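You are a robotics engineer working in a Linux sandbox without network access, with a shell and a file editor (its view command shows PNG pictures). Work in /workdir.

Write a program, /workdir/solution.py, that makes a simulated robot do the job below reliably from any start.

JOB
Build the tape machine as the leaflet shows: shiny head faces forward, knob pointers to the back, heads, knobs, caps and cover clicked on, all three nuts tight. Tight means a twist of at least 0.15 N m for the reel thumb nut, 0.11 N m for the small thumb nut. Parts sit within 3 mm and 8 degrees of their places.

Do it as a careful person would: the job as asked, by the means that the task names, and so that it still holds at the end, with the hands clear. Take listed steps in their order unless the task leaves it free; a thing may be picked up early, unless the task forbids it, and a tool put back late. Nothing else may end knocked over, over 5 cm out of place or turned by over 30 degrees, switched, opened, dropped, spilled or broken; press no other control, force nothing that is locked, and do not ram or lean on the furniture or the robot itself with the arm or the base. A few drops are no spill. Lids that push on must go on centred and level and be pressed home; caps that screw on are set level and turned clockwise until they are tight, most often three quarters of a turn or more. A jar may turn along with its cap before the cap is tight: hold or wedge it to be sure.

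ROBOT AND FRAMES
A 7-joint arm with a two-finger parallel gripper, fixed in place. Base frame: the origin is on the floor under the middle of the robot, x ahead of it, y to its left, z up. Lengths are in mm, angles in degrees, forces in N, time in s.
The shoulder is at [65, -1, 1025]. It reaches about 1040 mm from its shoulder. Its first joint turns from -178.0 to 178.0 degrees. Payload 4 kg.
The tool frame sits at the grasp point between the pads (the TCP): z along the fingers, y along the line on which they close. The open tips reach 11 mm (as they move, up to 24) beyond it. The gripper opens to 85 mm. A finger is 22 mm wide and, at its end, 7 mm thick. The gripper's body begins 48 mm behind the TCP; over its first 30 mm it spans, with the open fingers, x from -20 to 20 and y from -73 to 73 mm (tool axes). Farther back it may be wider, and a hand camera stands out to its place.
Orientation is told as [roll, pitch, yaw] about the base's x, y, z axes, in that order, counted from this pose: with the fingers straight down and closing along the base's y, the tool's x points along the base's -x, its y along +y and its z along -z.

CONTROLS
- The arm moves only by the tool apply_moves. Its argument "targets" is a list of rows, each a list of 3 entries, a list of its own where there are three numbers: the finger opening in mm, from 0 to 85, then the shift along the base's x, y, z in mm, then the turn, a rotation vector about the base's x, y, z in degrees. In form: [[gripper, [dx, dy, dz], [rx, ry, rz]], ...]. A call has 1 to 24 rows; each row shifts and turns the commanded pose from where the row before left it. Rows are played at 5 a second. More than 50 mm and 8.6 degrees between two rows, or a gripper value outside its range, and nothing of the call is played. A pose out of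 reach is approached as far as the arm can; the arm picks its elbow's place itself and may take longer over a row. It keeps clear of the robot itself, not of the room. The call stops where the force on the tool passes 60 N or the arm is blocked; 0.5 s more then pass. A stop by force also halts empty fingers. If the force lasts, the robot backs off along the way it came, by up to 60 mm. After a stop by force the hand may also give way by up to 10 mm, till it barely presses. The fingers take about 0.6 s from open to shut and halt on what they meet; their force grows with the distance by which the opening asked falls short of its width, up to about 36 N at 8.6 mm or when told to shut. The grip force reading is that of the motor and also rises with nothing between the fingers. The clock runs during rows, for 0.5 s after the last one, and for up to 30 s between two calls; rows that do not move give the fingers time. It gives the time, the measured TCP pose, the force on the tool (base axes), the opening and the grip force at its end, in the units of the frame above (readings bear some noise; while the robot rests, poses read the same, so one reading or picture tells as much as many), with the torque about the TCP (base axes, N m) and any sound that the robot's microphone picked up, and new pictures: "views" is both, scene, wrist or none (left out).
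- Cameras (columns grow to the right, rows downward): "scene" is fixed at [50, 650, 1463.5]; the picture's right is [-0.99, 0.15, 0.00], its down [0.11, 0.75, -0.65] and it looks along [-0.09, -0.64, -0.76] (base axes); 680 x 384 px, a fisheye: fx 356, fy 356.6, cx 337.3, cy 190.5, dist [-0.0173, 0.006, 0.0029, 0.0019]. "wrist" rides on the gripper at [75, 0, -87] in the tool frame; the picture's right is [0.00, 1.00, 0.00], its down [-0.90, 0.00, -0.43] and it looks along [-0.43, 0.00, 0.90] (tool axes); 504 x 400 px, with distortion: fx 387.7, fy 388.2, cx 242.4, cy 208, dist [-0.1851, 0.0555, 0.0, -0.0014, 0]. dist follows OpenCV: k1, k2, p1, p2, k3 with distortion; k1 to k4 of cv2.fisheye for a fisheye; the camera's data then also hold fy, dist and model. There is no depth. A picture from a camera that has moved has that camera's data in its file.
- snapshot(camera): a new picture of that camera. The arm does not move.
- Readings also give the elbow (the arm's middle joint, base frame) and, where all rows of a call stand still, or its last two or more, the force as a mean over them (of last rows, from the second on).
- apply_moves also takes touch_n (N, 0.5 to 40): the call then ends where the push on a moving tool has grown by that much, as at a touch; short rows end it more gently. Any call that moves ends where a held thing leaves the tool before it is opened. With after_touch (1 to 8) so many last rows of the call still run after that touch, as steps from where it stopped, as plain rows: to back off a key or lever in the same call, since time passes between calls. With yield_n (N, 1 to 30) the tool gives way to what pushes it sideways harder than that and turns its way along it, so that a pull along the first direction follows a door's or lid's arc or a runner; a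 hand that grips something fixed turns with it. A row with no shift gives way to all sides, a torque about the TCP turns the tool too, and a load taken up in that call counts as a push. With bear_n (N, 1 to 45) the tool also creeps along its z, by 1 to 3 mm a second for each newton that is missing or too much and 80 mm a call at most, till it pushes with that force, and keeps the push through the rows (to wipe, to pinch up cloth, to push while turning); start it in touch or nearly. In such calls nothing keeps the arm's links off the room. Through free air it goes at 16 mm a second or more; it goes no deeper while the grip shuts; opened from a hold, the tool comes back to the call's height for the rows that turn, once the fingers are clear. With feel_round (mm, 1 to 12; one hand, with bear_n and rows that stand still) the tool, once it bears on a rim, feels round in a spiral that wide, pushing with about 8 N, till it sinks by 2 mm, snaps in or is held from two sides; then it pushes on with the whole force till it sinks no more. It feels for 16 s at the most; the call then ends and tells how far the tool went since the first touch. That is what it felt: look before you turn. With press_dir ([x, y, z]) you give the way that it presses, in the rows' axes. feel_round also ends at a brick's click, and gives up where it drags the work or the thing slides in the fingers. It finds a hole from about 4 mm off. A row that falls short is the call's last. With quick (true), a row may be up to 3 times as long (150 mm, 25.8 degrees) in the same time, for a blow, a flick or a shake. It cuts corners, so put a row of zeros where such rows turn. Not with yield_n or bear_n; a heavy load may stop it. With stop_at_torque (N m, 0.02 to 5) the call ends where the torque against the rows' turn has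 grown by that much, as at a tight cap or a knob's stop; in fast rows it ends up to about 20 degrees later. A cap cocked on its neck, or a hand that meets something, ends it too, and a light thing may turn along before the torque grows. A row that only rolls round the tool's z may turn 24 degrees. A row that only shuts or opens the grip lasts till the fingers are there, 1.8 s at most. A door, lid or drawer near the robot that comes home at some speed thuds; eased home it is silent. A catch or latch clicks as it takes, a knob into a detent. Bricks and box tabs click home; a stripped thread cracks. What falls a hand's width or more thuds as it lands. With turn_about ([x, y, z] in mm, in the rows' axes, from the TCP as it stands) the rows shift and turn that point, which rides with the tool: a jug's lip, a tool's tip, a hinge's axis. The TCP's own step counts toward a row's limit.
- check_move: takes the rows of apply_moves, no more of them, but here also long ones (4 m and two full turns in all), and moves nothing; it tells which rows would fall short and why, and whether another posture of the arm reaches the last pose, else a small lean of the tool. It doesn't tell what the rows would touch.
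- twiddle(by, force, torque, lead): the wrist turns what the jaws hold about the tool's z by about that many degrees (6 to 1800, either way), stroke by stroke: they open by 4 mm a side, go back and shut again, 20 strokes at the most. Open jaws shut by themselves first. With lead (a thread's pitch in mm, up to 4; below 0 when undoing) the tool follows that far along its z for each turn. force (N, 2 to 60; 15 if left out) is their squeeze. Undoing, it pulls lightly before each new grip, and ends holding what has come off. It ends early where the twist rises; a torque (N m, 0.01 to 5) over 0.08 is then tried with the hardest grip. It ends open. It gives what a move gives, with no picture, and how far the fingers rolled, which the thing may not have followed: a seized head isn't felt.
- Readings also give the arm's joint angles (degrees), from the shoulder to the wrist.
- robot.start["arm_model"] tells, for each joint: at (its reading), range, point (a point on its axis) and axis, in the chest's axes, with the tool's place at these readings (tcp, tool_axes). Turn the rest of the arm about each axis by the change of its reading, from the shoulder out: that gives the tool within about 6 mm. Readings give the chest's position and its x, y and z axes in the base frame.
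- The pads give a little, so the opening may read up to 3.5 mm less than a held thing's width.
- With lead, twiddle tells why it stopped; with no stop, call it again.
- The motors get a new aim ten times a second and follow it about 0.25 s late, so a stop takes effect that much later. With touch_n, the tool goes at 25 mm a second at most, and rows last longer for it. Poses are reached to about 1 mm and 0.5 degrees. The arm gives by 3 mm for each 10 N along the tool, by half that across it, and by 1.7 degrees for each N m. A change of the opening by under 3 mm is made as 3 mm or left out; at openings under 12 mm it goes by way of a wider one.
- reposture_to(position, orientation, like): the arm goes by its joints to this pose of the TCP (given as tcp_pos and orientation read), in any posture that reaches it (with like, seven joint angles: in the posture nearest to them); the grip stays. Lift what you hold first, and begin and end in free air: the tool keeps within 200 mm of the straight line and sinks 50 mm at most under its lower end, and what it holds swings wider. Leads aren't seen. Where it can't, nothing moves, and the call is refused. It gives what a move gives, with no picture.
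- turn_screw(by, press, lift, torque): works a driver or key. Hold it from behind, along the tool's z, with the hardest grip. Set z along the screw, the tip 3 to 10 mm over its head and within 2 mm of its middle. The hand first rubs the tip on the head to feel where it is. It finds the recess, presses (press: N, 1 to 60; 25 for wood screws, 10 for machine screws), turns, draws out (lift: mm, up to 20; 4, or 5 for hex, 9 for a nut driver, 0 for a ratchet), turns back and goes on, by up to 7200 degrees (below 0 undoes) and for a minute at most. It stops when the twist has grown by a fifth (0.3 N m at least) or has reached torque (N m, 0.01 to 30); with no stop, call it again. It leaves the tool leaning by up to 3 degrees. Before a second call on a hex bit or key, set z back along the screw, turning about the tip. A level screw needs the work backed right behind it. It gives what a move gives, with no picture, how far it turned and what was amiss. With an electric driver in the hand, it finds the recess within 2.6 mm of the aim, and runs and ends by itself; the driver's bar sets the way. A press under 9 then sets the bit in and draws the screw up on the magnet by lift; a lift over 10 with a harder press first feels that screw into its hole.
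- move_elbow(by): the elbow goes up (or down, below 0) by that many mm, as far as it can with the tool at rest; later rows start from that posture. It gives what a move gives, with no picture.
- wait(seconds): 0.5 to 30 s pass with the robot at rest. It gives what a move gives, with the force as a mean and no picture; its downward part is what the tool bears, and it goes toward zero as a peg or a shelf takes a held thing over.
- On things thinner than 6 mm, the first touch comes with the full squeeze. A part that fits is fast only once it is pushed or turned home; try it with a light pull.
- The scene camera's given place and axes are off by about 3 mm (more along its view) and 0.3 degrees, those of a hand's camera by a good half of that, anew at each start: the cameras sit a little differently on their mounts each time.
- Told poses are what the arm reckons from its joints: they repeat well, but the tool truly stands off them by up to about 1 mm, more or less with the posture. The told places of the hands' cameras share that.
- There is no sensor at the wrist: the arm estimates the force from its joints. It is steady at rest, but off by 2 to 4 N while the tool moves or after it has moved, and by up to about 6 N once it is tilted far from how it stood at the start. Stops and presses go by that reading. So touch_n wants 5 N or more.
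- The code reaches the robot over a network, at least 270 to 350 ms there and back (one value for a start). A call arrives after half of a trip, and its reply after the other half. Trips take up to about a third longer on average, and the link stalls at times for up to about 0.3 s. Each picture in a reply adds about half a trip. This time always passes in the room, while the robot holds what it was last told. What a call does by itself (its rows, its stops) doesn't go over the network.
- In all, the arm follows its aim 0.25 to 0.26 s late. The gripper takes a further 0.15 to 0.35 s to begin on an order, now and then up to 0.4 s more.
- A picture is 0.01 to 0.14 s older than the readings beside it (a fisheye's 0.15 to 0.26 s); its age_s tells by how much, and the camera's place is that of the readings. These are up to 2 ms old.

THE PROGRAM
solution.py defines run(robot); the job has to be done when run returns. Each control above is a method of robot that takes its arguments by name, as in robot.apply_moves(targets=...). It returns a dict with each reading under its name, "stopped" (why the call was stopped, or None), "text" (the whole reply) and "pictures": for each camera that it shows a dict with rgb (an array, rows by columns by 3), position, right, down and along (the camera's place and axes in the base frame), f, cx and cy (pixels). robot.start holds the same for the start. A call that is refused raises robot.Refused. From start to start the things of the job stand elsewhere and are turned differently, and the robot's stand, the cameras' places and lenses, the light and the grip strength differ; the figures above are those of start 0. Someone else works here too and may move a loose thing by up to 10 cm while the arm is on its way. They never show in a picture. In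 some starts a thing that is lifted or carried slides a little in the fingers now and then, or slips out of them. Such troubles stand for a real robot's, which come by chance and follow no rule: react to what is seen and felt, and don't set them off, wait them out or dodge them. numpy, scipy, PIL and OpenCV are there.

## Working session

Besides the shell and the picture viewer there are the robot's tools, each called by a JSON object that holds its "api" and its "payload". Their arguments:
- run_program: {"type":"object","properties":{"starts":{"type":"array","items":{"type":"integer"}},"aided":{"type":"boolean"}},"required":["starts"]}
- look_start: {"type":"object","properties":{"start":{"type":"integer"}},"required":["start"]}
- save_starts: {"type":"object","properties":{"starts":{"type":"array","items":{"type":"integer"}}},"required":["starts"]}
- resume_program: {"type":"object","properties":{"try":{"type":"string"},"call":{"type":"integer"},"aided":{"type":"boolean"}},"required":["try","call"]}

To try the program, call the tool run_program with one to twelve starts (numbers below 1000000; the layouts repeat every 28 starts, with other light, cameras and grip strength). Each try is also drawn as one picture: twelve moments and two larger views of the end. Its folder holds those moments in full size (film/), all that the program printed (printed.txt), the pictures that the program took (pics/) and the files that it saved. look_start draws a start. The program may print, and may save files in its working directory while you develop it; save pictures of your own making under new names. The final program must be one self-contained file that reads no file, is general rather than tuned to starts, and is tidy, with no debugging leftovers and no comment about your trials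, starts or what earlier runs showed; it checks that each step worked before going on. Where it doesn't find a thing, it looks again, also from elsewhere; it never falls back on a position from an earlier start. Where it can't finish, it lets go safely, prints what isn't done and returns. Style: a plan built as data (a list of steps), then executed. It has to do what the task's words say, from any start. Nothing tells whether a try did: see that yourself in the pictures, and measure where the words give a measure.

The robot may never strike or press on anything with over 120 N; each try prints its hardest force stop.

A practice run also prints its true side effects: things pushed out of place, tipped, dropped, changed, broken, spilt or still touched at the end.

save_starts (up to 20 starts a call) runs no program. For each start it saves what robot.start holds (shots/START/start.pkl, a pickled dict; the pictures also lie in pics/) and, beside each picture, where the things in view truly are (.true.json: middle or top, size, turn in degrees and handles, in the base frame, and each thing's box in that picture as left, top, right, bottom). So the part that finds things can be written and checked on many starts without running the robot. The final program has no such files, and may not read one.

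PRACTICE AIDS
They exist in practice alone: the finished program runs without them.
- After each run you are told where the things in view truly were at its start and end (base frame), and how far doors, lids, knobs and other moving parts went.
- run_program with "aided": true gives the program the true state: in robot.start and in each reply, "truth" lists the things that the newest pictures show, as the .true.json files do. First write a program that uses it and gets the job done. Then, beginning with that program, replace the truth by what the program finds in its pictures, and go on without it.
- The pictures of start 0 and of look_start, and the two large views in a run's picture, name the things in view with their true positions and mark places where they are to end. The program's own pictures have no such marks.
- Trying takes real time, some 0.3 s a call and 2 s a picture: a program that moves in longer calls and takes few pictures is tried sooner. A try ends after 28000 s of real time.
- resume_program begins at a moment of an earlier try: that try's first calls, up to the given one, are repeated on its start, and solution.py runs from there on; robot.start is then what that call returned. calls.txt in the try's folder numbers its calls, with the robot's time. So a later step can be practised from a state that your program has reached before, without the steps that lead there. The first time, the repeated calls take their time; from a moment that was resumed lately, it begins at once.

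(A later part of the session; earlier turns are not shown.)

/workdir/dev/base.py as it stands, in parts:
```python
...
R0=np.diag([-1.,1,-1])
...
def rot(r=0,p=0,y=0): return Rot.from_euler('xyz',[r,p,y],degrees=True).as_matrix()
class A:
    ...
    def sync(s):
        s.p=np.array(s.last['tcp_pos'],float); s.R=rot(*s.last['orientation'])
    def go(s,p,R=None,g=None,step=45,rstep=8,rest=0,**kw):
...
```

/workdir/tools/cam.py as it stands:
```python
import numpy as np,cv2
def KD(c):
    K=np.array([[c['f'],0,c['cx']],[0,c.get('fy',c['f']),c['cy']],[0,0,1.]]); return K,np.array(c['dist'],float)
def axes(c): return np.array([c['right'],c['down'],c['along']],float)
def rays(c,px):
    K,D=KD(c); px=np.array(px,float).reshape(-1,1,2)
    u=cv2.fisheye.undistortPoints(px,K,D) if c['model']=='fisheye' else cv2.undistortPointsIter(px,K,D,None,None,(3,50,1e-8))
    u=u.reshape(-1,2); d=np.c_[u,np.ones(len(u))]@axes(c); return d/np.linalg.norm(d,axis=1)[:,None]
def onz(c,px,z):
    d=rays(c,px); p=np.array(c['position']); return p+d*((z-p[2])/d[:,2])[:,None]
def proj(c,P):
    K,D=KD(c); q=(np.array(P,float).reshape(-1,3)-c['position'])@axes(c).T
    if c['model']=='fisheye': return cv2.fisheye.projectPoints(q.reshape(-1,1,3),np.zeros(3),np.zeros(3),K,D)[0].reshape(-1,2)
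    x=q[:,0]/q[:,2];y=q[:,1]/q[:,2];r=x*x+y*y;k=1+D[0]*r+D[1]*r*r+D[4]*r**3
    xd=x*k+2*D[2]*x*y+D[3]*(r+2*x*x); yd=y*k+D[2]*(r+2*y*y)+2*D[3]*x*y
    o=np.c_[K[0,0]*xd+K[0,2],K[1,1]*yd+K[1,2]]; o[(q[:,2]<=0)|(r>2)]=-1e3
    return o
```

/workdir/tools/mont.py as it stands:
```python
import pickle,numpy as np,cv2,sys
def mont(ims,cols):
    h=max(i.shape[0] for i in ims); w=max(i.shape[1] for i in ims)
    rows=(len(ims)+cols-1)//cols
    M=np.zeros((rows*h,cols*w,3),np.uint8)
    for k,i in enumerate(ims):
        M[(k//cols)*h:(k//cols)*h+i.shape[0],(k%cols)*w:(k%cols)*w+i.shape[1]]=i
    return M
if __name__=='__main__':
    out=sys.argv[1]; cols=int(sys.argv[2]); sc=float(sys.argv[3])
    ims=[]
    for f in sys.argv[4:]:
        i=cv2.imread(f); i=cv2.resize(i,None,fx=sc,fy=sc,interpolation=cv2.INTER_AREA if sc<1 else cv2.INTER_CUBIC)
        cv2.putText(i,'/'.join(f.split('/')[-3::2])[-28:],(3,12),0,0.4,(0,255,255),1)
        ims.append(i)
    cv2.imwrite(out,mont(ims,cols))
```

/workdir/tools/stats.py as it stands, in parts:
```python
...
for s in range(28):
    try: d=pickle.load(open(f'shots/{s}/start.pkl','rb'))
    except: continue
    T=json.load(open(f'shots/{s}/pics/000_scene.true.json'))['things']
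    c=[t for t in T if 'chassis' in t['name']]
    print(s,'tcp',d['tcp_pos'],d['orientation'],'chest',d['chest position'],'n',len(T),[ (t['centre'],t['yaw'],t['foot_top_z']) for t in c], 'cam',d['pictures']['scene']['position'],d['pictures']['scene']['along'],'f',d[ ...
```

View /workdir/runs/004_start11/film.png

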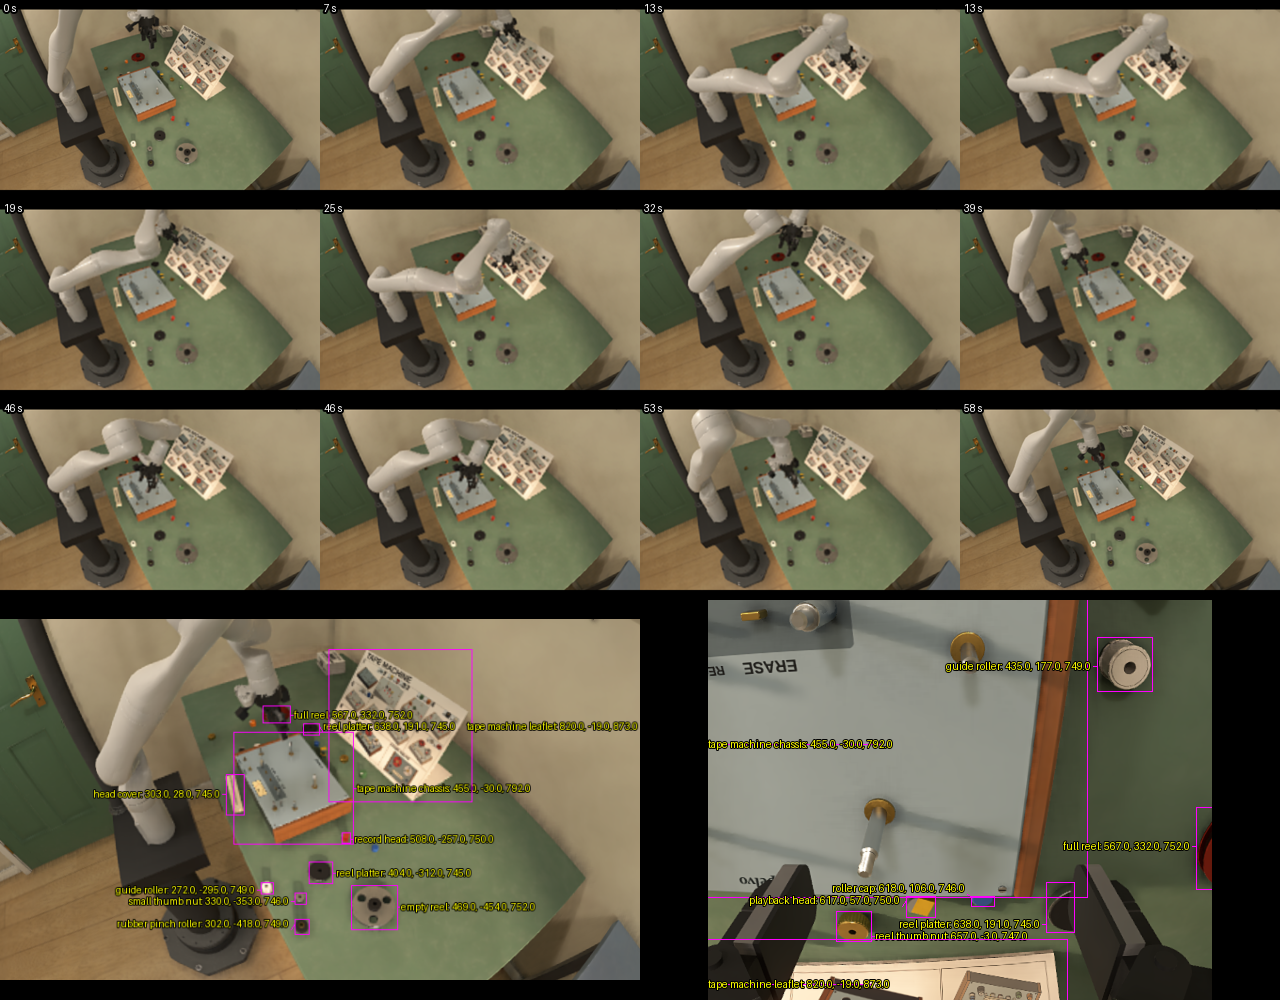

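```bash
cd /workdir; python3 -c "
import cv2,sys
sys.path.insert(0,'tools')
from mont import mont
d='runs/004_start11/pics/%03d_wrist.png'
f=lambda n,s:cv2.resize(cv2.imread(d%n)[::-1,::-1],None,fx=s,fy=s,interpolation=cv2.INTER_CUBIC)
cv2.imwrite('v/a.jpg',f(1,2.5))
cv2.imwrite('v/b.jpg',mont([f(n,1.7) for n in (2,3,5,6)],2))
cv2.imwrite('v/c.jpg',mont([f(n,1.7) for n in (11,10,9,7)],2))
cv2.imwrite('v/d.jpg',mont([f(n,1.7) for n in (13,14,15,17)],2))
"
```

```text
(no output)
```

View /workdir/v/a.jpg

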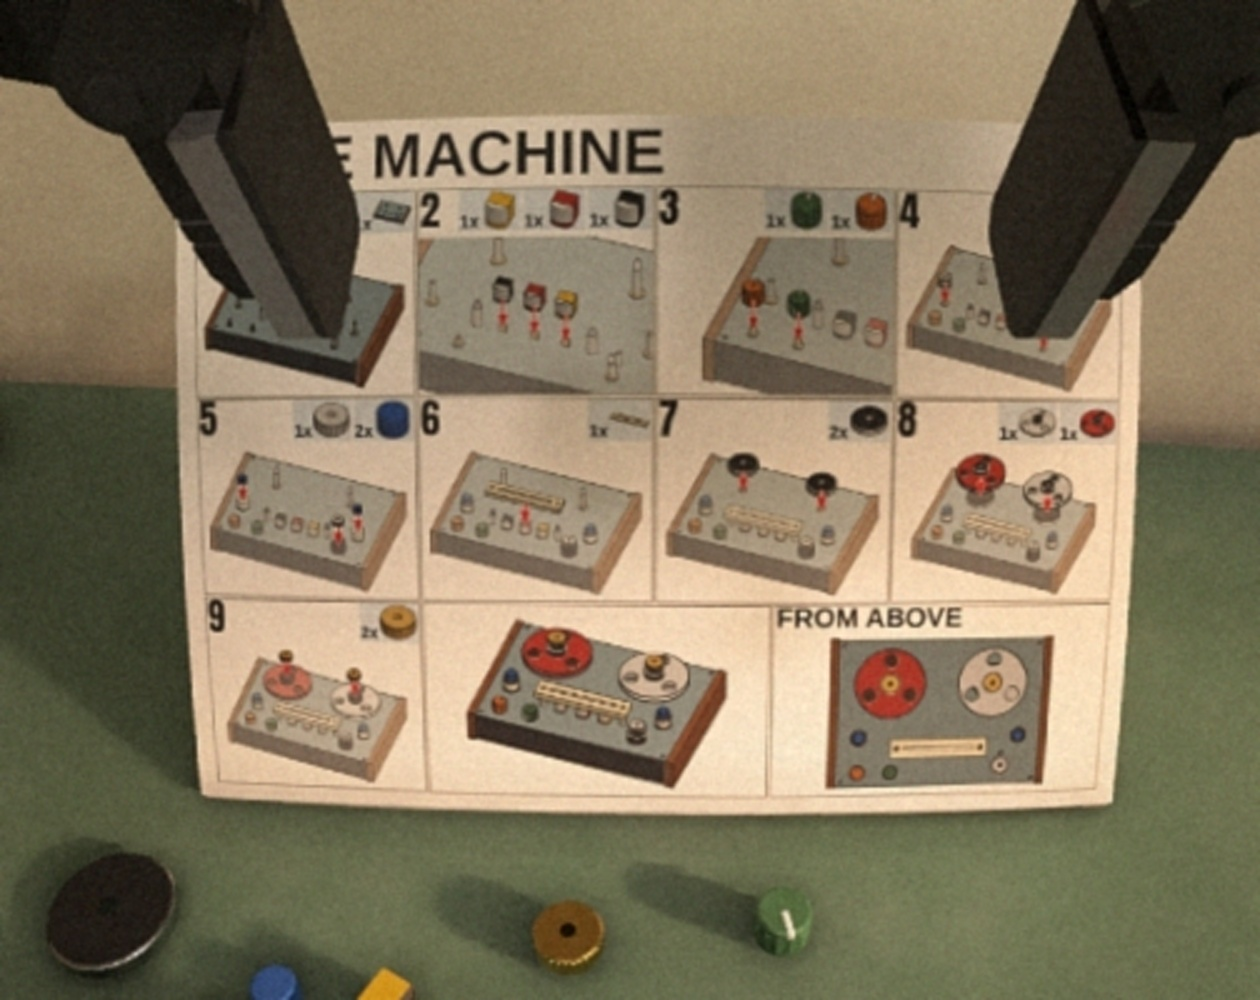

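View /workdir/v/b.jpg

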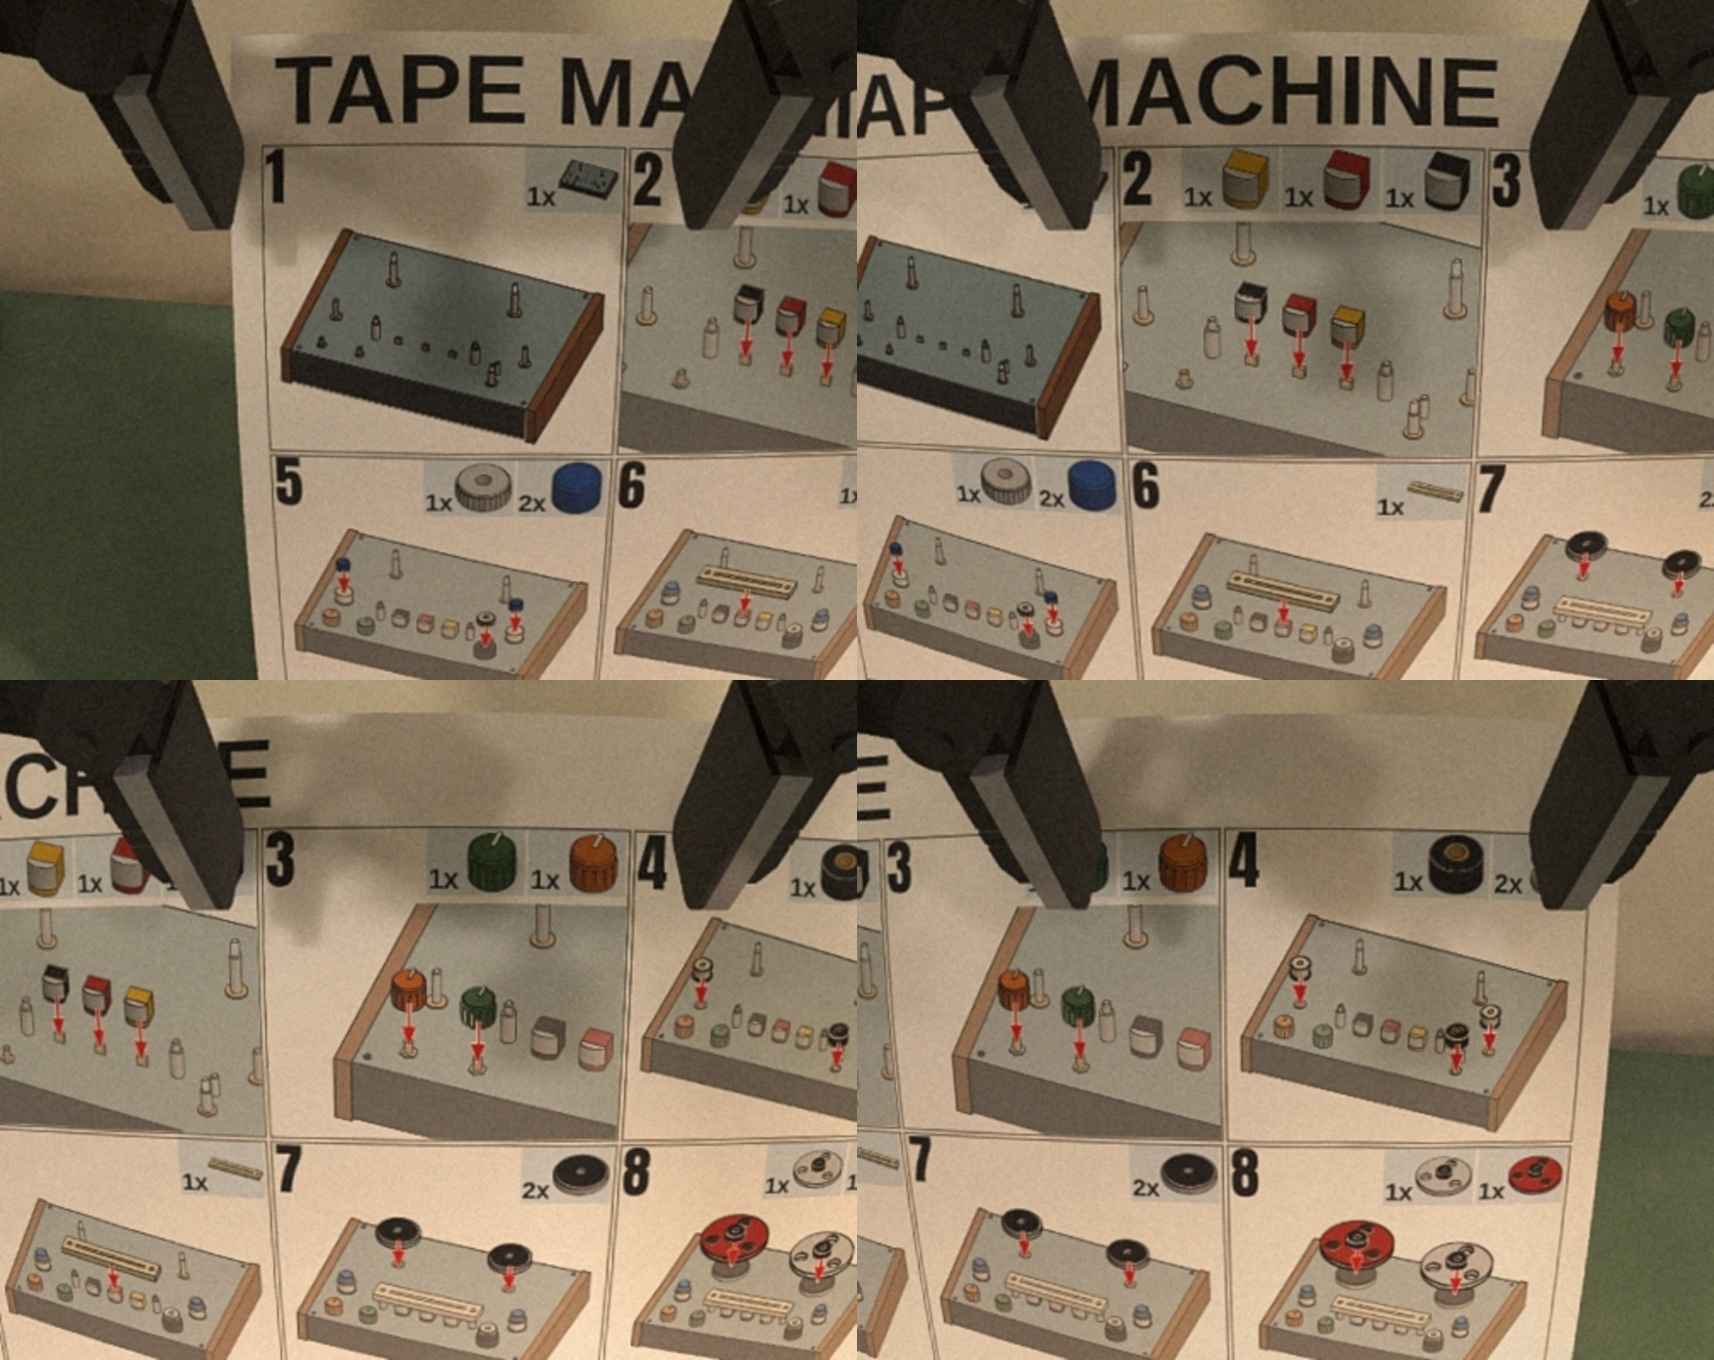

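View /workdir/v/c.jpg

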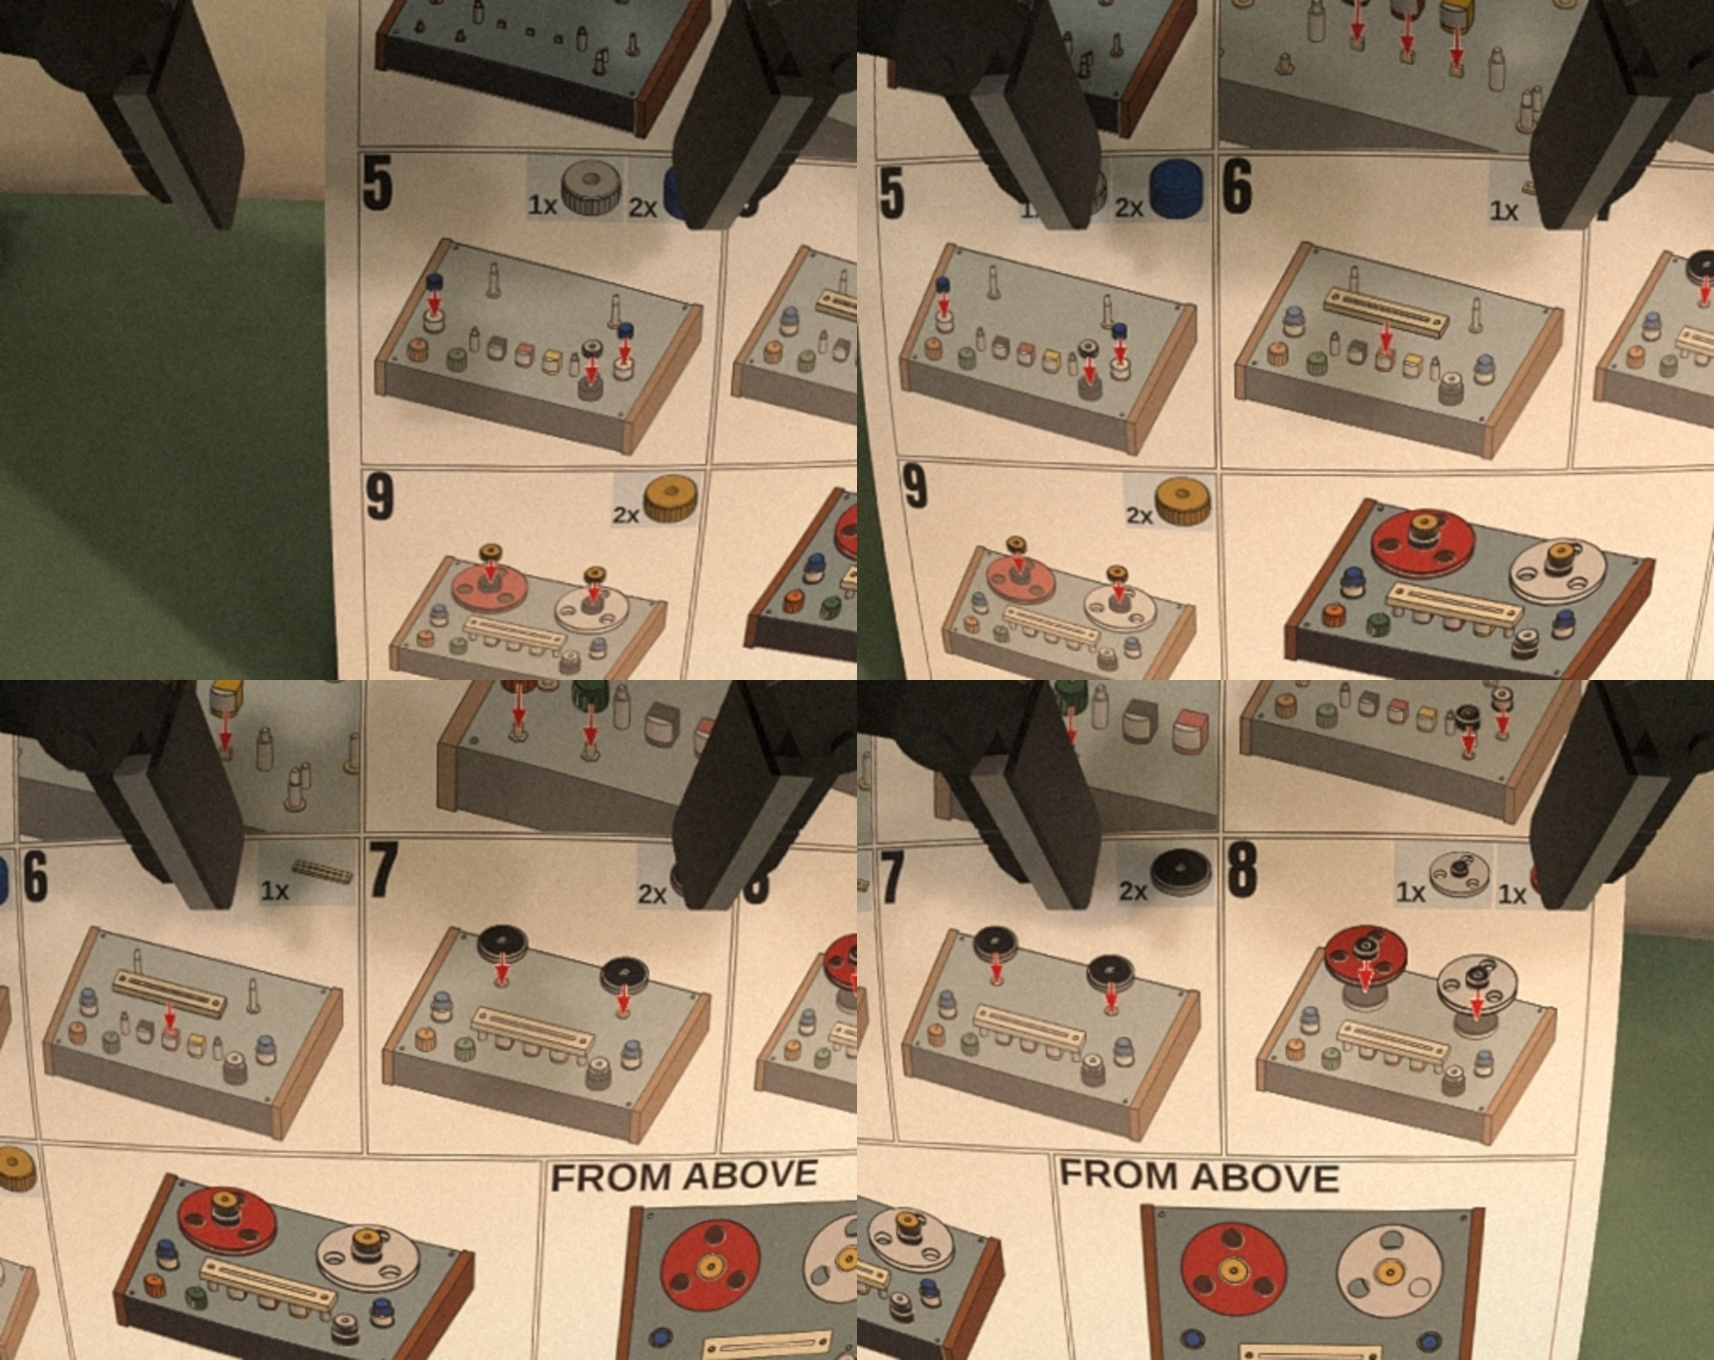

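View /workdir/v/d.jpg

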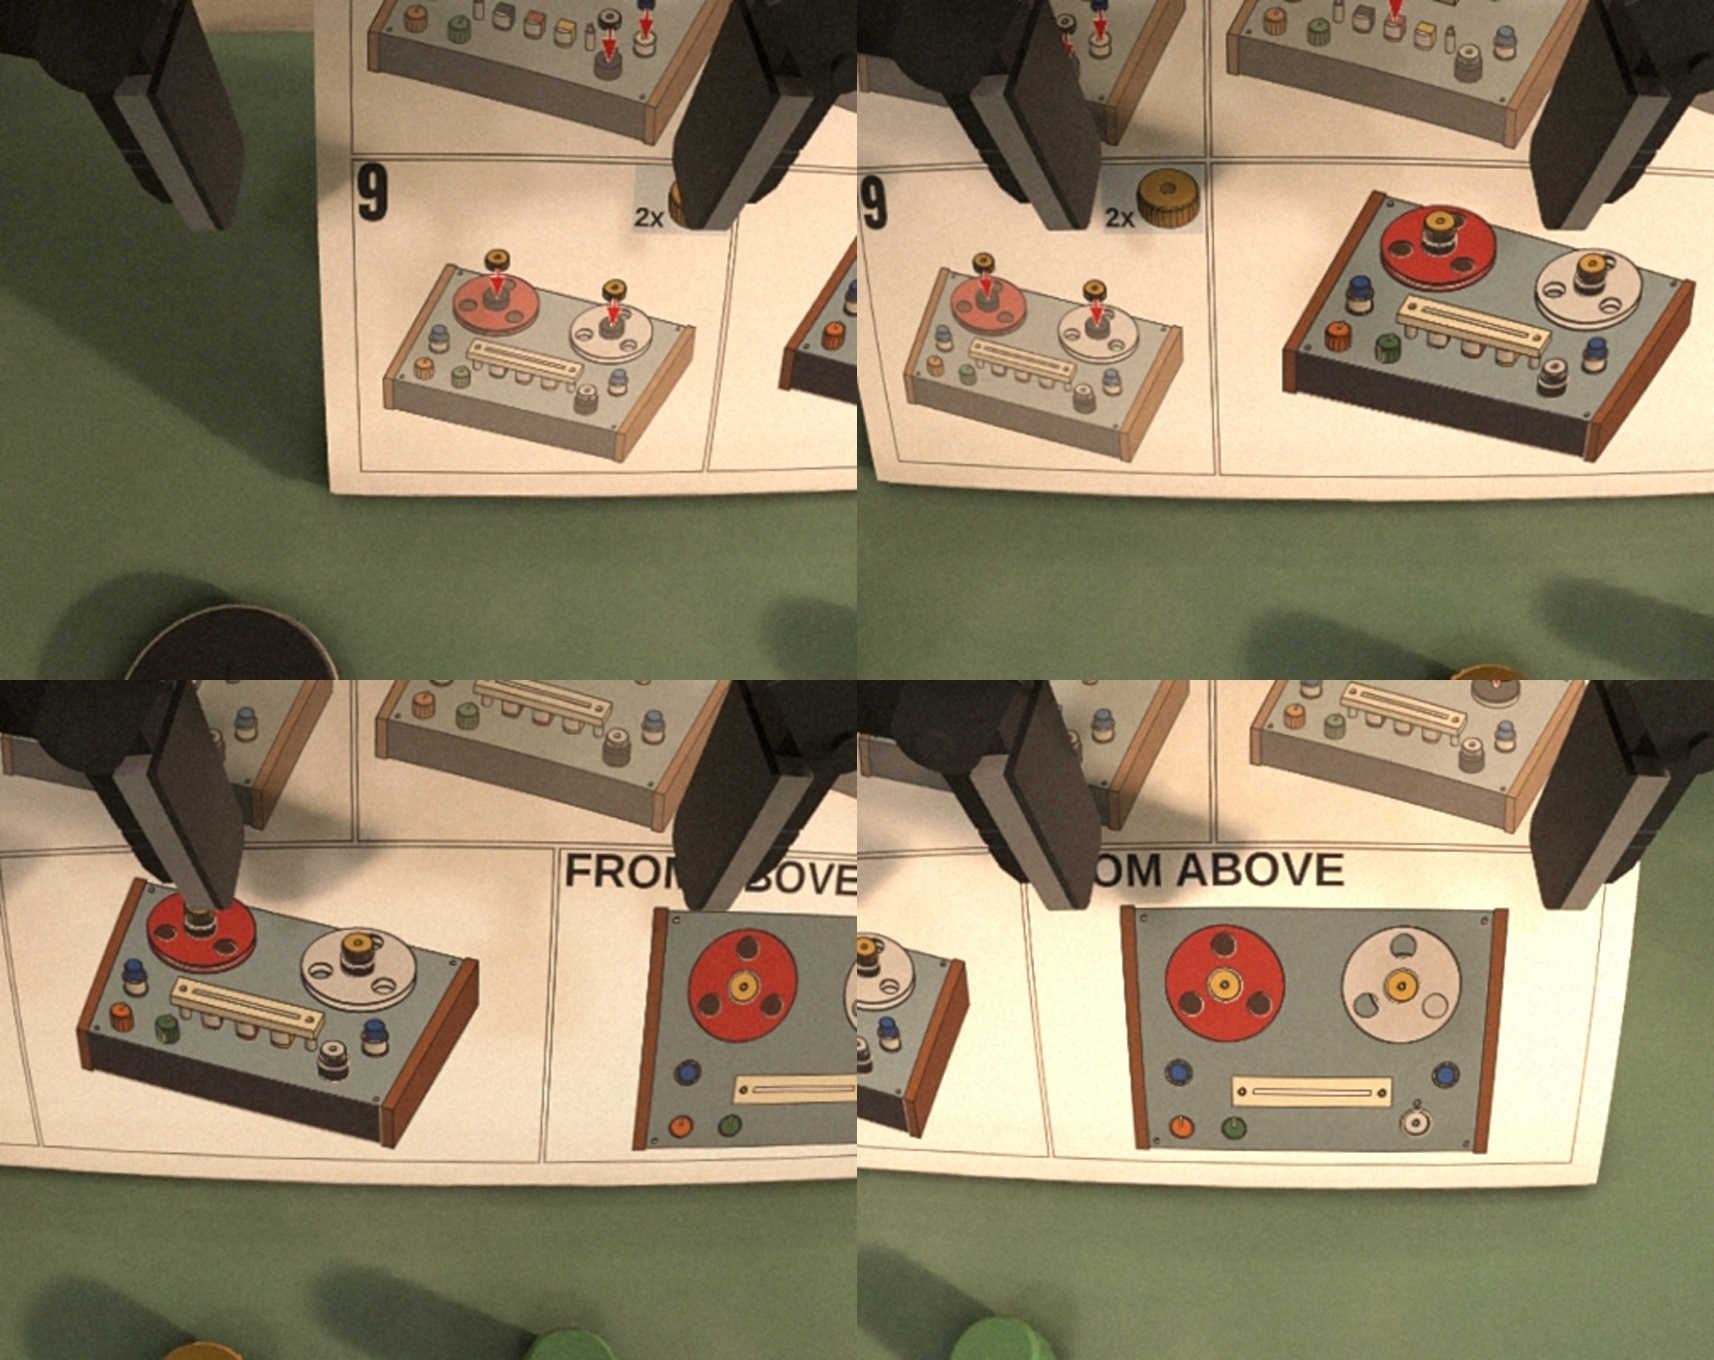

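```bash
cd /workdir
python3 -c "
import cv2,sys
sys.path.insert(0,'tools')
from mont import mont
d='runs/004_start11/pics/%03d_wrist.png'
f=lambda n,s:cv2.resize(cv2.imread(d%n)[::-1,::-1],None,fx=s,fy=s,interpolation=cv2.INTER_CUBIC)
cv2.imwrite('v/a.jpg',mont([f(n,1.25) for n in (19,21,22,23,25,26,27,29,31)],3))
"
```

```text
(no output)
```

View /workdir/v/a.jpg

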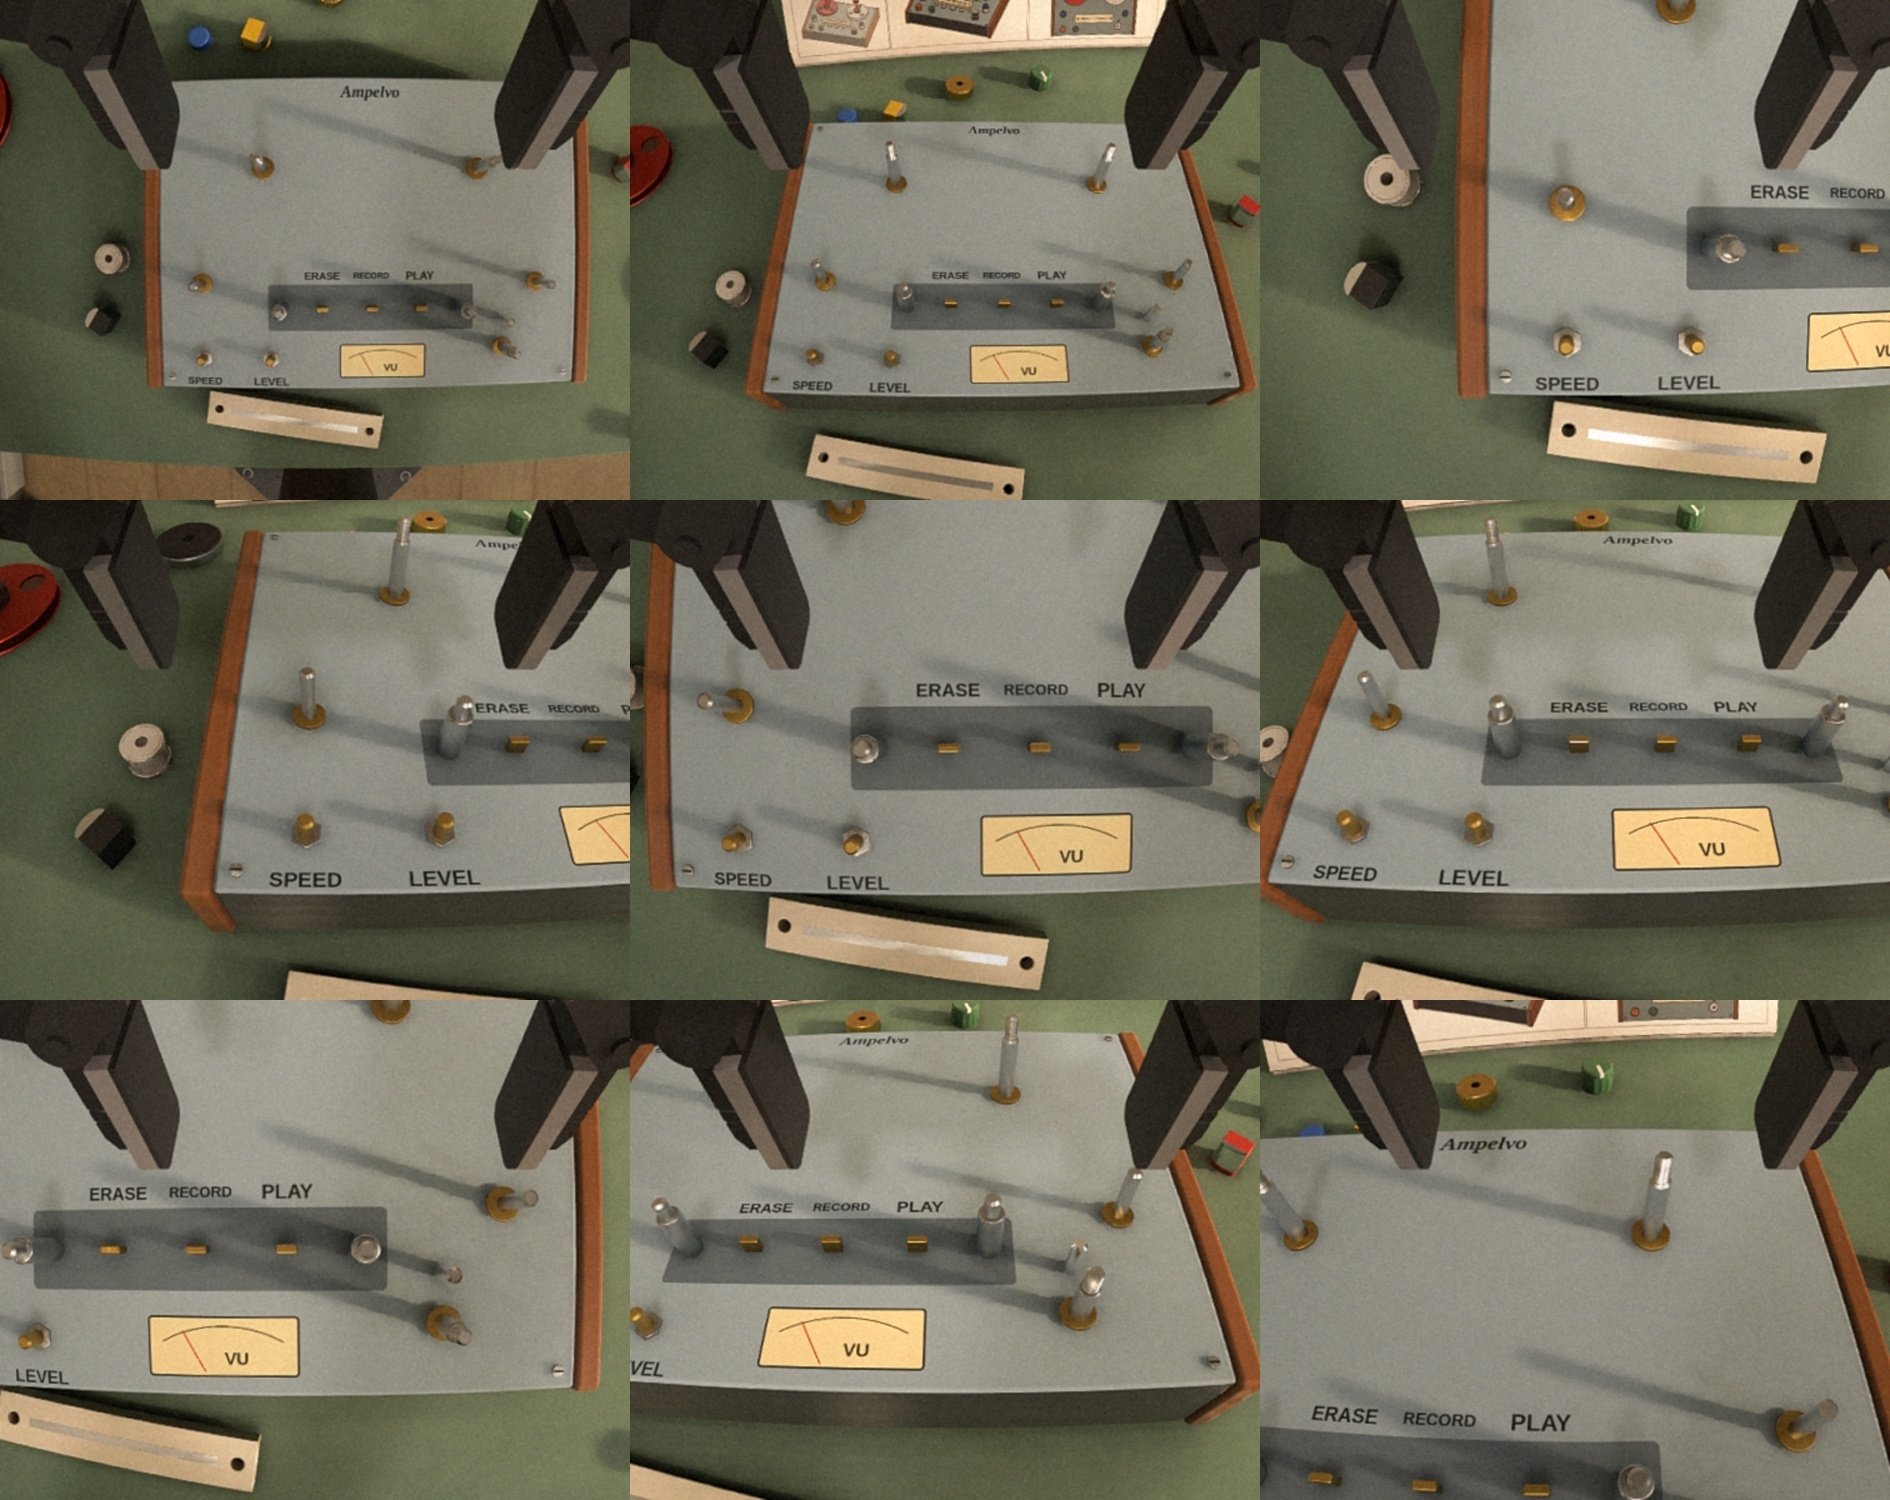

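```bash
cd /workdir; cat > tools/lay.py <<'E'
import json,pickle,glob,numpy as np,cv2,sys
sys.path.insert(0,'tools'); sys.path.insert(0,'dev')
from mont import mont
from base import *
ims=[];sizes={}
allp=[]
for s in range(28):
    d=pickle.load(open(f'shots/{s}/start.pkl','rb'))
    T=json.load(open(f'shots/{s}/pics/000_scene.true.json'))['things']
    w=d['pictures']['wrist']; Rt=rot(*d['orientation'])@R0
    if s<8: print(s,np.round(Rt.T@(w['position']-d['tcp_pos']),1),np.round(Rt.T@w['along'],4),np.round(Rt.T@w['right'],4),w['f'],w['fy'],w['cx'],w['cy'],w['dist'],d['joint angles'])
    im=np.full((330,260,3),255,np.uint8)
    P=lambda p:(int(30+p[0]/5),int(165-p[1]/5))
    cv2.circle(im,P((60,0)),8,(0,0,0),-1)
    for t in T:
        sizes.setdefault(t['name'],set()).add((tuple(t['size']),t['tilt'],tuple(t['foot_top_z'])))
        b=cv2.boxPoints((t['centre'][:2],t['size'][:2],t['yaw']))
        cv2.polylines(im,[np.array([P(p) for p in b])],True,(0,0,255) if 'leaf' in t['name'] else (0,0,0),1)
        if t['size'][0]<200: allp.append(t['centre'])
    cv2.putText(im,str(s),(3,14),0,0.5,(255,0,0),1); cv2.rectangle(im,(0,0),(259,329),(200,200,200)); ims.append(im)
cv2.imwrite('v/a.png',mont(ims,7))
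for k,v in sizes.items(): print(k,v)
a=np.array(allp); r=np.hypot(a[:,0]-60,a[:,1]); az=np.degrees(np.arctan2(a[:,1],a[:,0]-60)); print(np.percentile(r,[0,5,50,95,100]),np.percentile(az,[0,5,50,95,100]))
E
python3 tools/lay.py; python3 tools/mont.py v/b.jpg 7 0.53 shots/{0..27}/pics/000_wrist.png
```

```text
0 [ 75.9   0.  -87.8] [-4.302e-01  2.000e-04  9.028e-01] [-4.e-04  1.e+00 -3.e-04] 387.7 388.2 242.4 208.0 [-0.1851  0.0555  0.     -0.0014  0.    ] [84.1, 12.1, -25.6, 87.8, 5.2, 81.3, 70.0]
1 [ 75.9   0.1 -87.8] [-4.304e-01  6.000e-04  9.026e-01] [ 9.e-04  1.e+00 -3.e-04] 387.7 388.2 242.4 208.0 [-0.1851  0.0555  0.     -0.0014  0.    ] [0.5, 18.3, -38.0, 91.2, 11.6, 74.4, 139.8]
2 [ 75.8  -0.2 -87.6] [-4.291e-01 -1.000e-04  9.033e-01] [-0.e+00  1.e+00  2.e-04] 387.7 388.2 242.4 208.0 [-0.1851  0.0555  0.     -0.0014  0.    ] [-5.7, 28.9, -40.4, 66.0, 18.3, 91.2, 149.5]
3 [ 74.4  -0.8 -87.7] [-4.314e-01  3.000e-04  9.022e-01] [-5.e-04  1.e+00 -5.e-04] 387.7 388.2 242.4 208.0 [-0.1851  0.0555  0.     -0.0014  0.    ] [33.6, 15.5, -10.2, 89.6, 2.8, 75.1, 135.9]
4 [ 75.4  -0.5 -87.6] [-4.299e-01 -2.000e-04  9.029e-01] [7.e-04 1.e+00 4.e-04] 387.7 388.2 242.4 208.0 [-0.1851  0.0555  0.     -0.0014  0.    ] [63.4, 17.7, 0.1, 88.7, 0.0, 73.6, 116.8]
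5 [ 74.5   0.  -87.4] [-4.306e-01 -3.000e-04  9.025e-01] [5.e-04 1.e+00 5.e-04] 387.7 388.2 242.4 208.0 [-0.1851  0.0555  0.     -0.0014  0.    ] [123.6, -50.5, 75.2, 93.5, 49.0, 99.1, 134.2]
6 [ 74.    0.3 -87.8] [-4.305e-01  2.000e-04  9.026e-01] [-2.e-04  1.e+00 -4.e-04] 387.7 388.2 242.4 208.0 [-0.1851  0.0555  0.     -0.0014  0.    ] [1.4, 12.1, 18.0, 84.9, -3.8, 83.5, -163.4]
7 [ 75.8   0.3 -87.6] [-4.296e-01 -3.000e-04  9.030e-01] [-2.e-04  1.e+00  2.e-04] 387.7 388.2 242.4 208.0 [-0.1851  0.0555  0.     -0.0014  0.    ] [-37.8, 15.5, 7.9, 91.4, -2.2, 73.3, -134.0]
tape machine chassis {((324.0, 224.0, 104.0), 0, (740.0, 844.0))}
reel platter {((56.0, 56.0, 10.0), 0, (740.0, 750.0))}
full reel {((102.0, 102.0, 24.0), 0, (740.0, 764.0))}
guide roller {((24.0, 23.0, 18.0), 0, (740.0, 758.0))}
empty reel {((102.0, 102.0, 24.0), 0, (740.0, 764.0))}
rubber pinch roller {((29.0, 29.0, 18.0), 0, (740.0, 758.0))}
reel thumb nut {((27.0, 26.0, 15.0), 0, (740.0, 755.0))}
roller cap {((18.0, 18.0, 12.0), 0, (740.0, 752.0))}
speed knob {((22.0, 22.0, 18.0), 0, (740.0, 758.0))}
level knob {((22.0, 22.0, 18.0), 0, (740.0, 758.0))}
erase head {((18.0, 19.0, 20.0), 0, (740.0, 760.0))}
record head {((18.0, 19.0, 20.0), 0, (740.0, 760.0))}
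playback head {((18.0, 19.0, 20.0), 0, (740.0, 760.0))}
small thumb nut {((23.0, 22.0, 13.0), 0, (740.0, 753.0))}
head cover {((142.0, 28.0, 11.0), 0, (740.0, 751.0))}
[216.92394981 317.96903395 565.66848731 788.42016548 906.88753437] [-99.07475802 -52.64658229  24.26508604  84.22873874 104.94288321]
```

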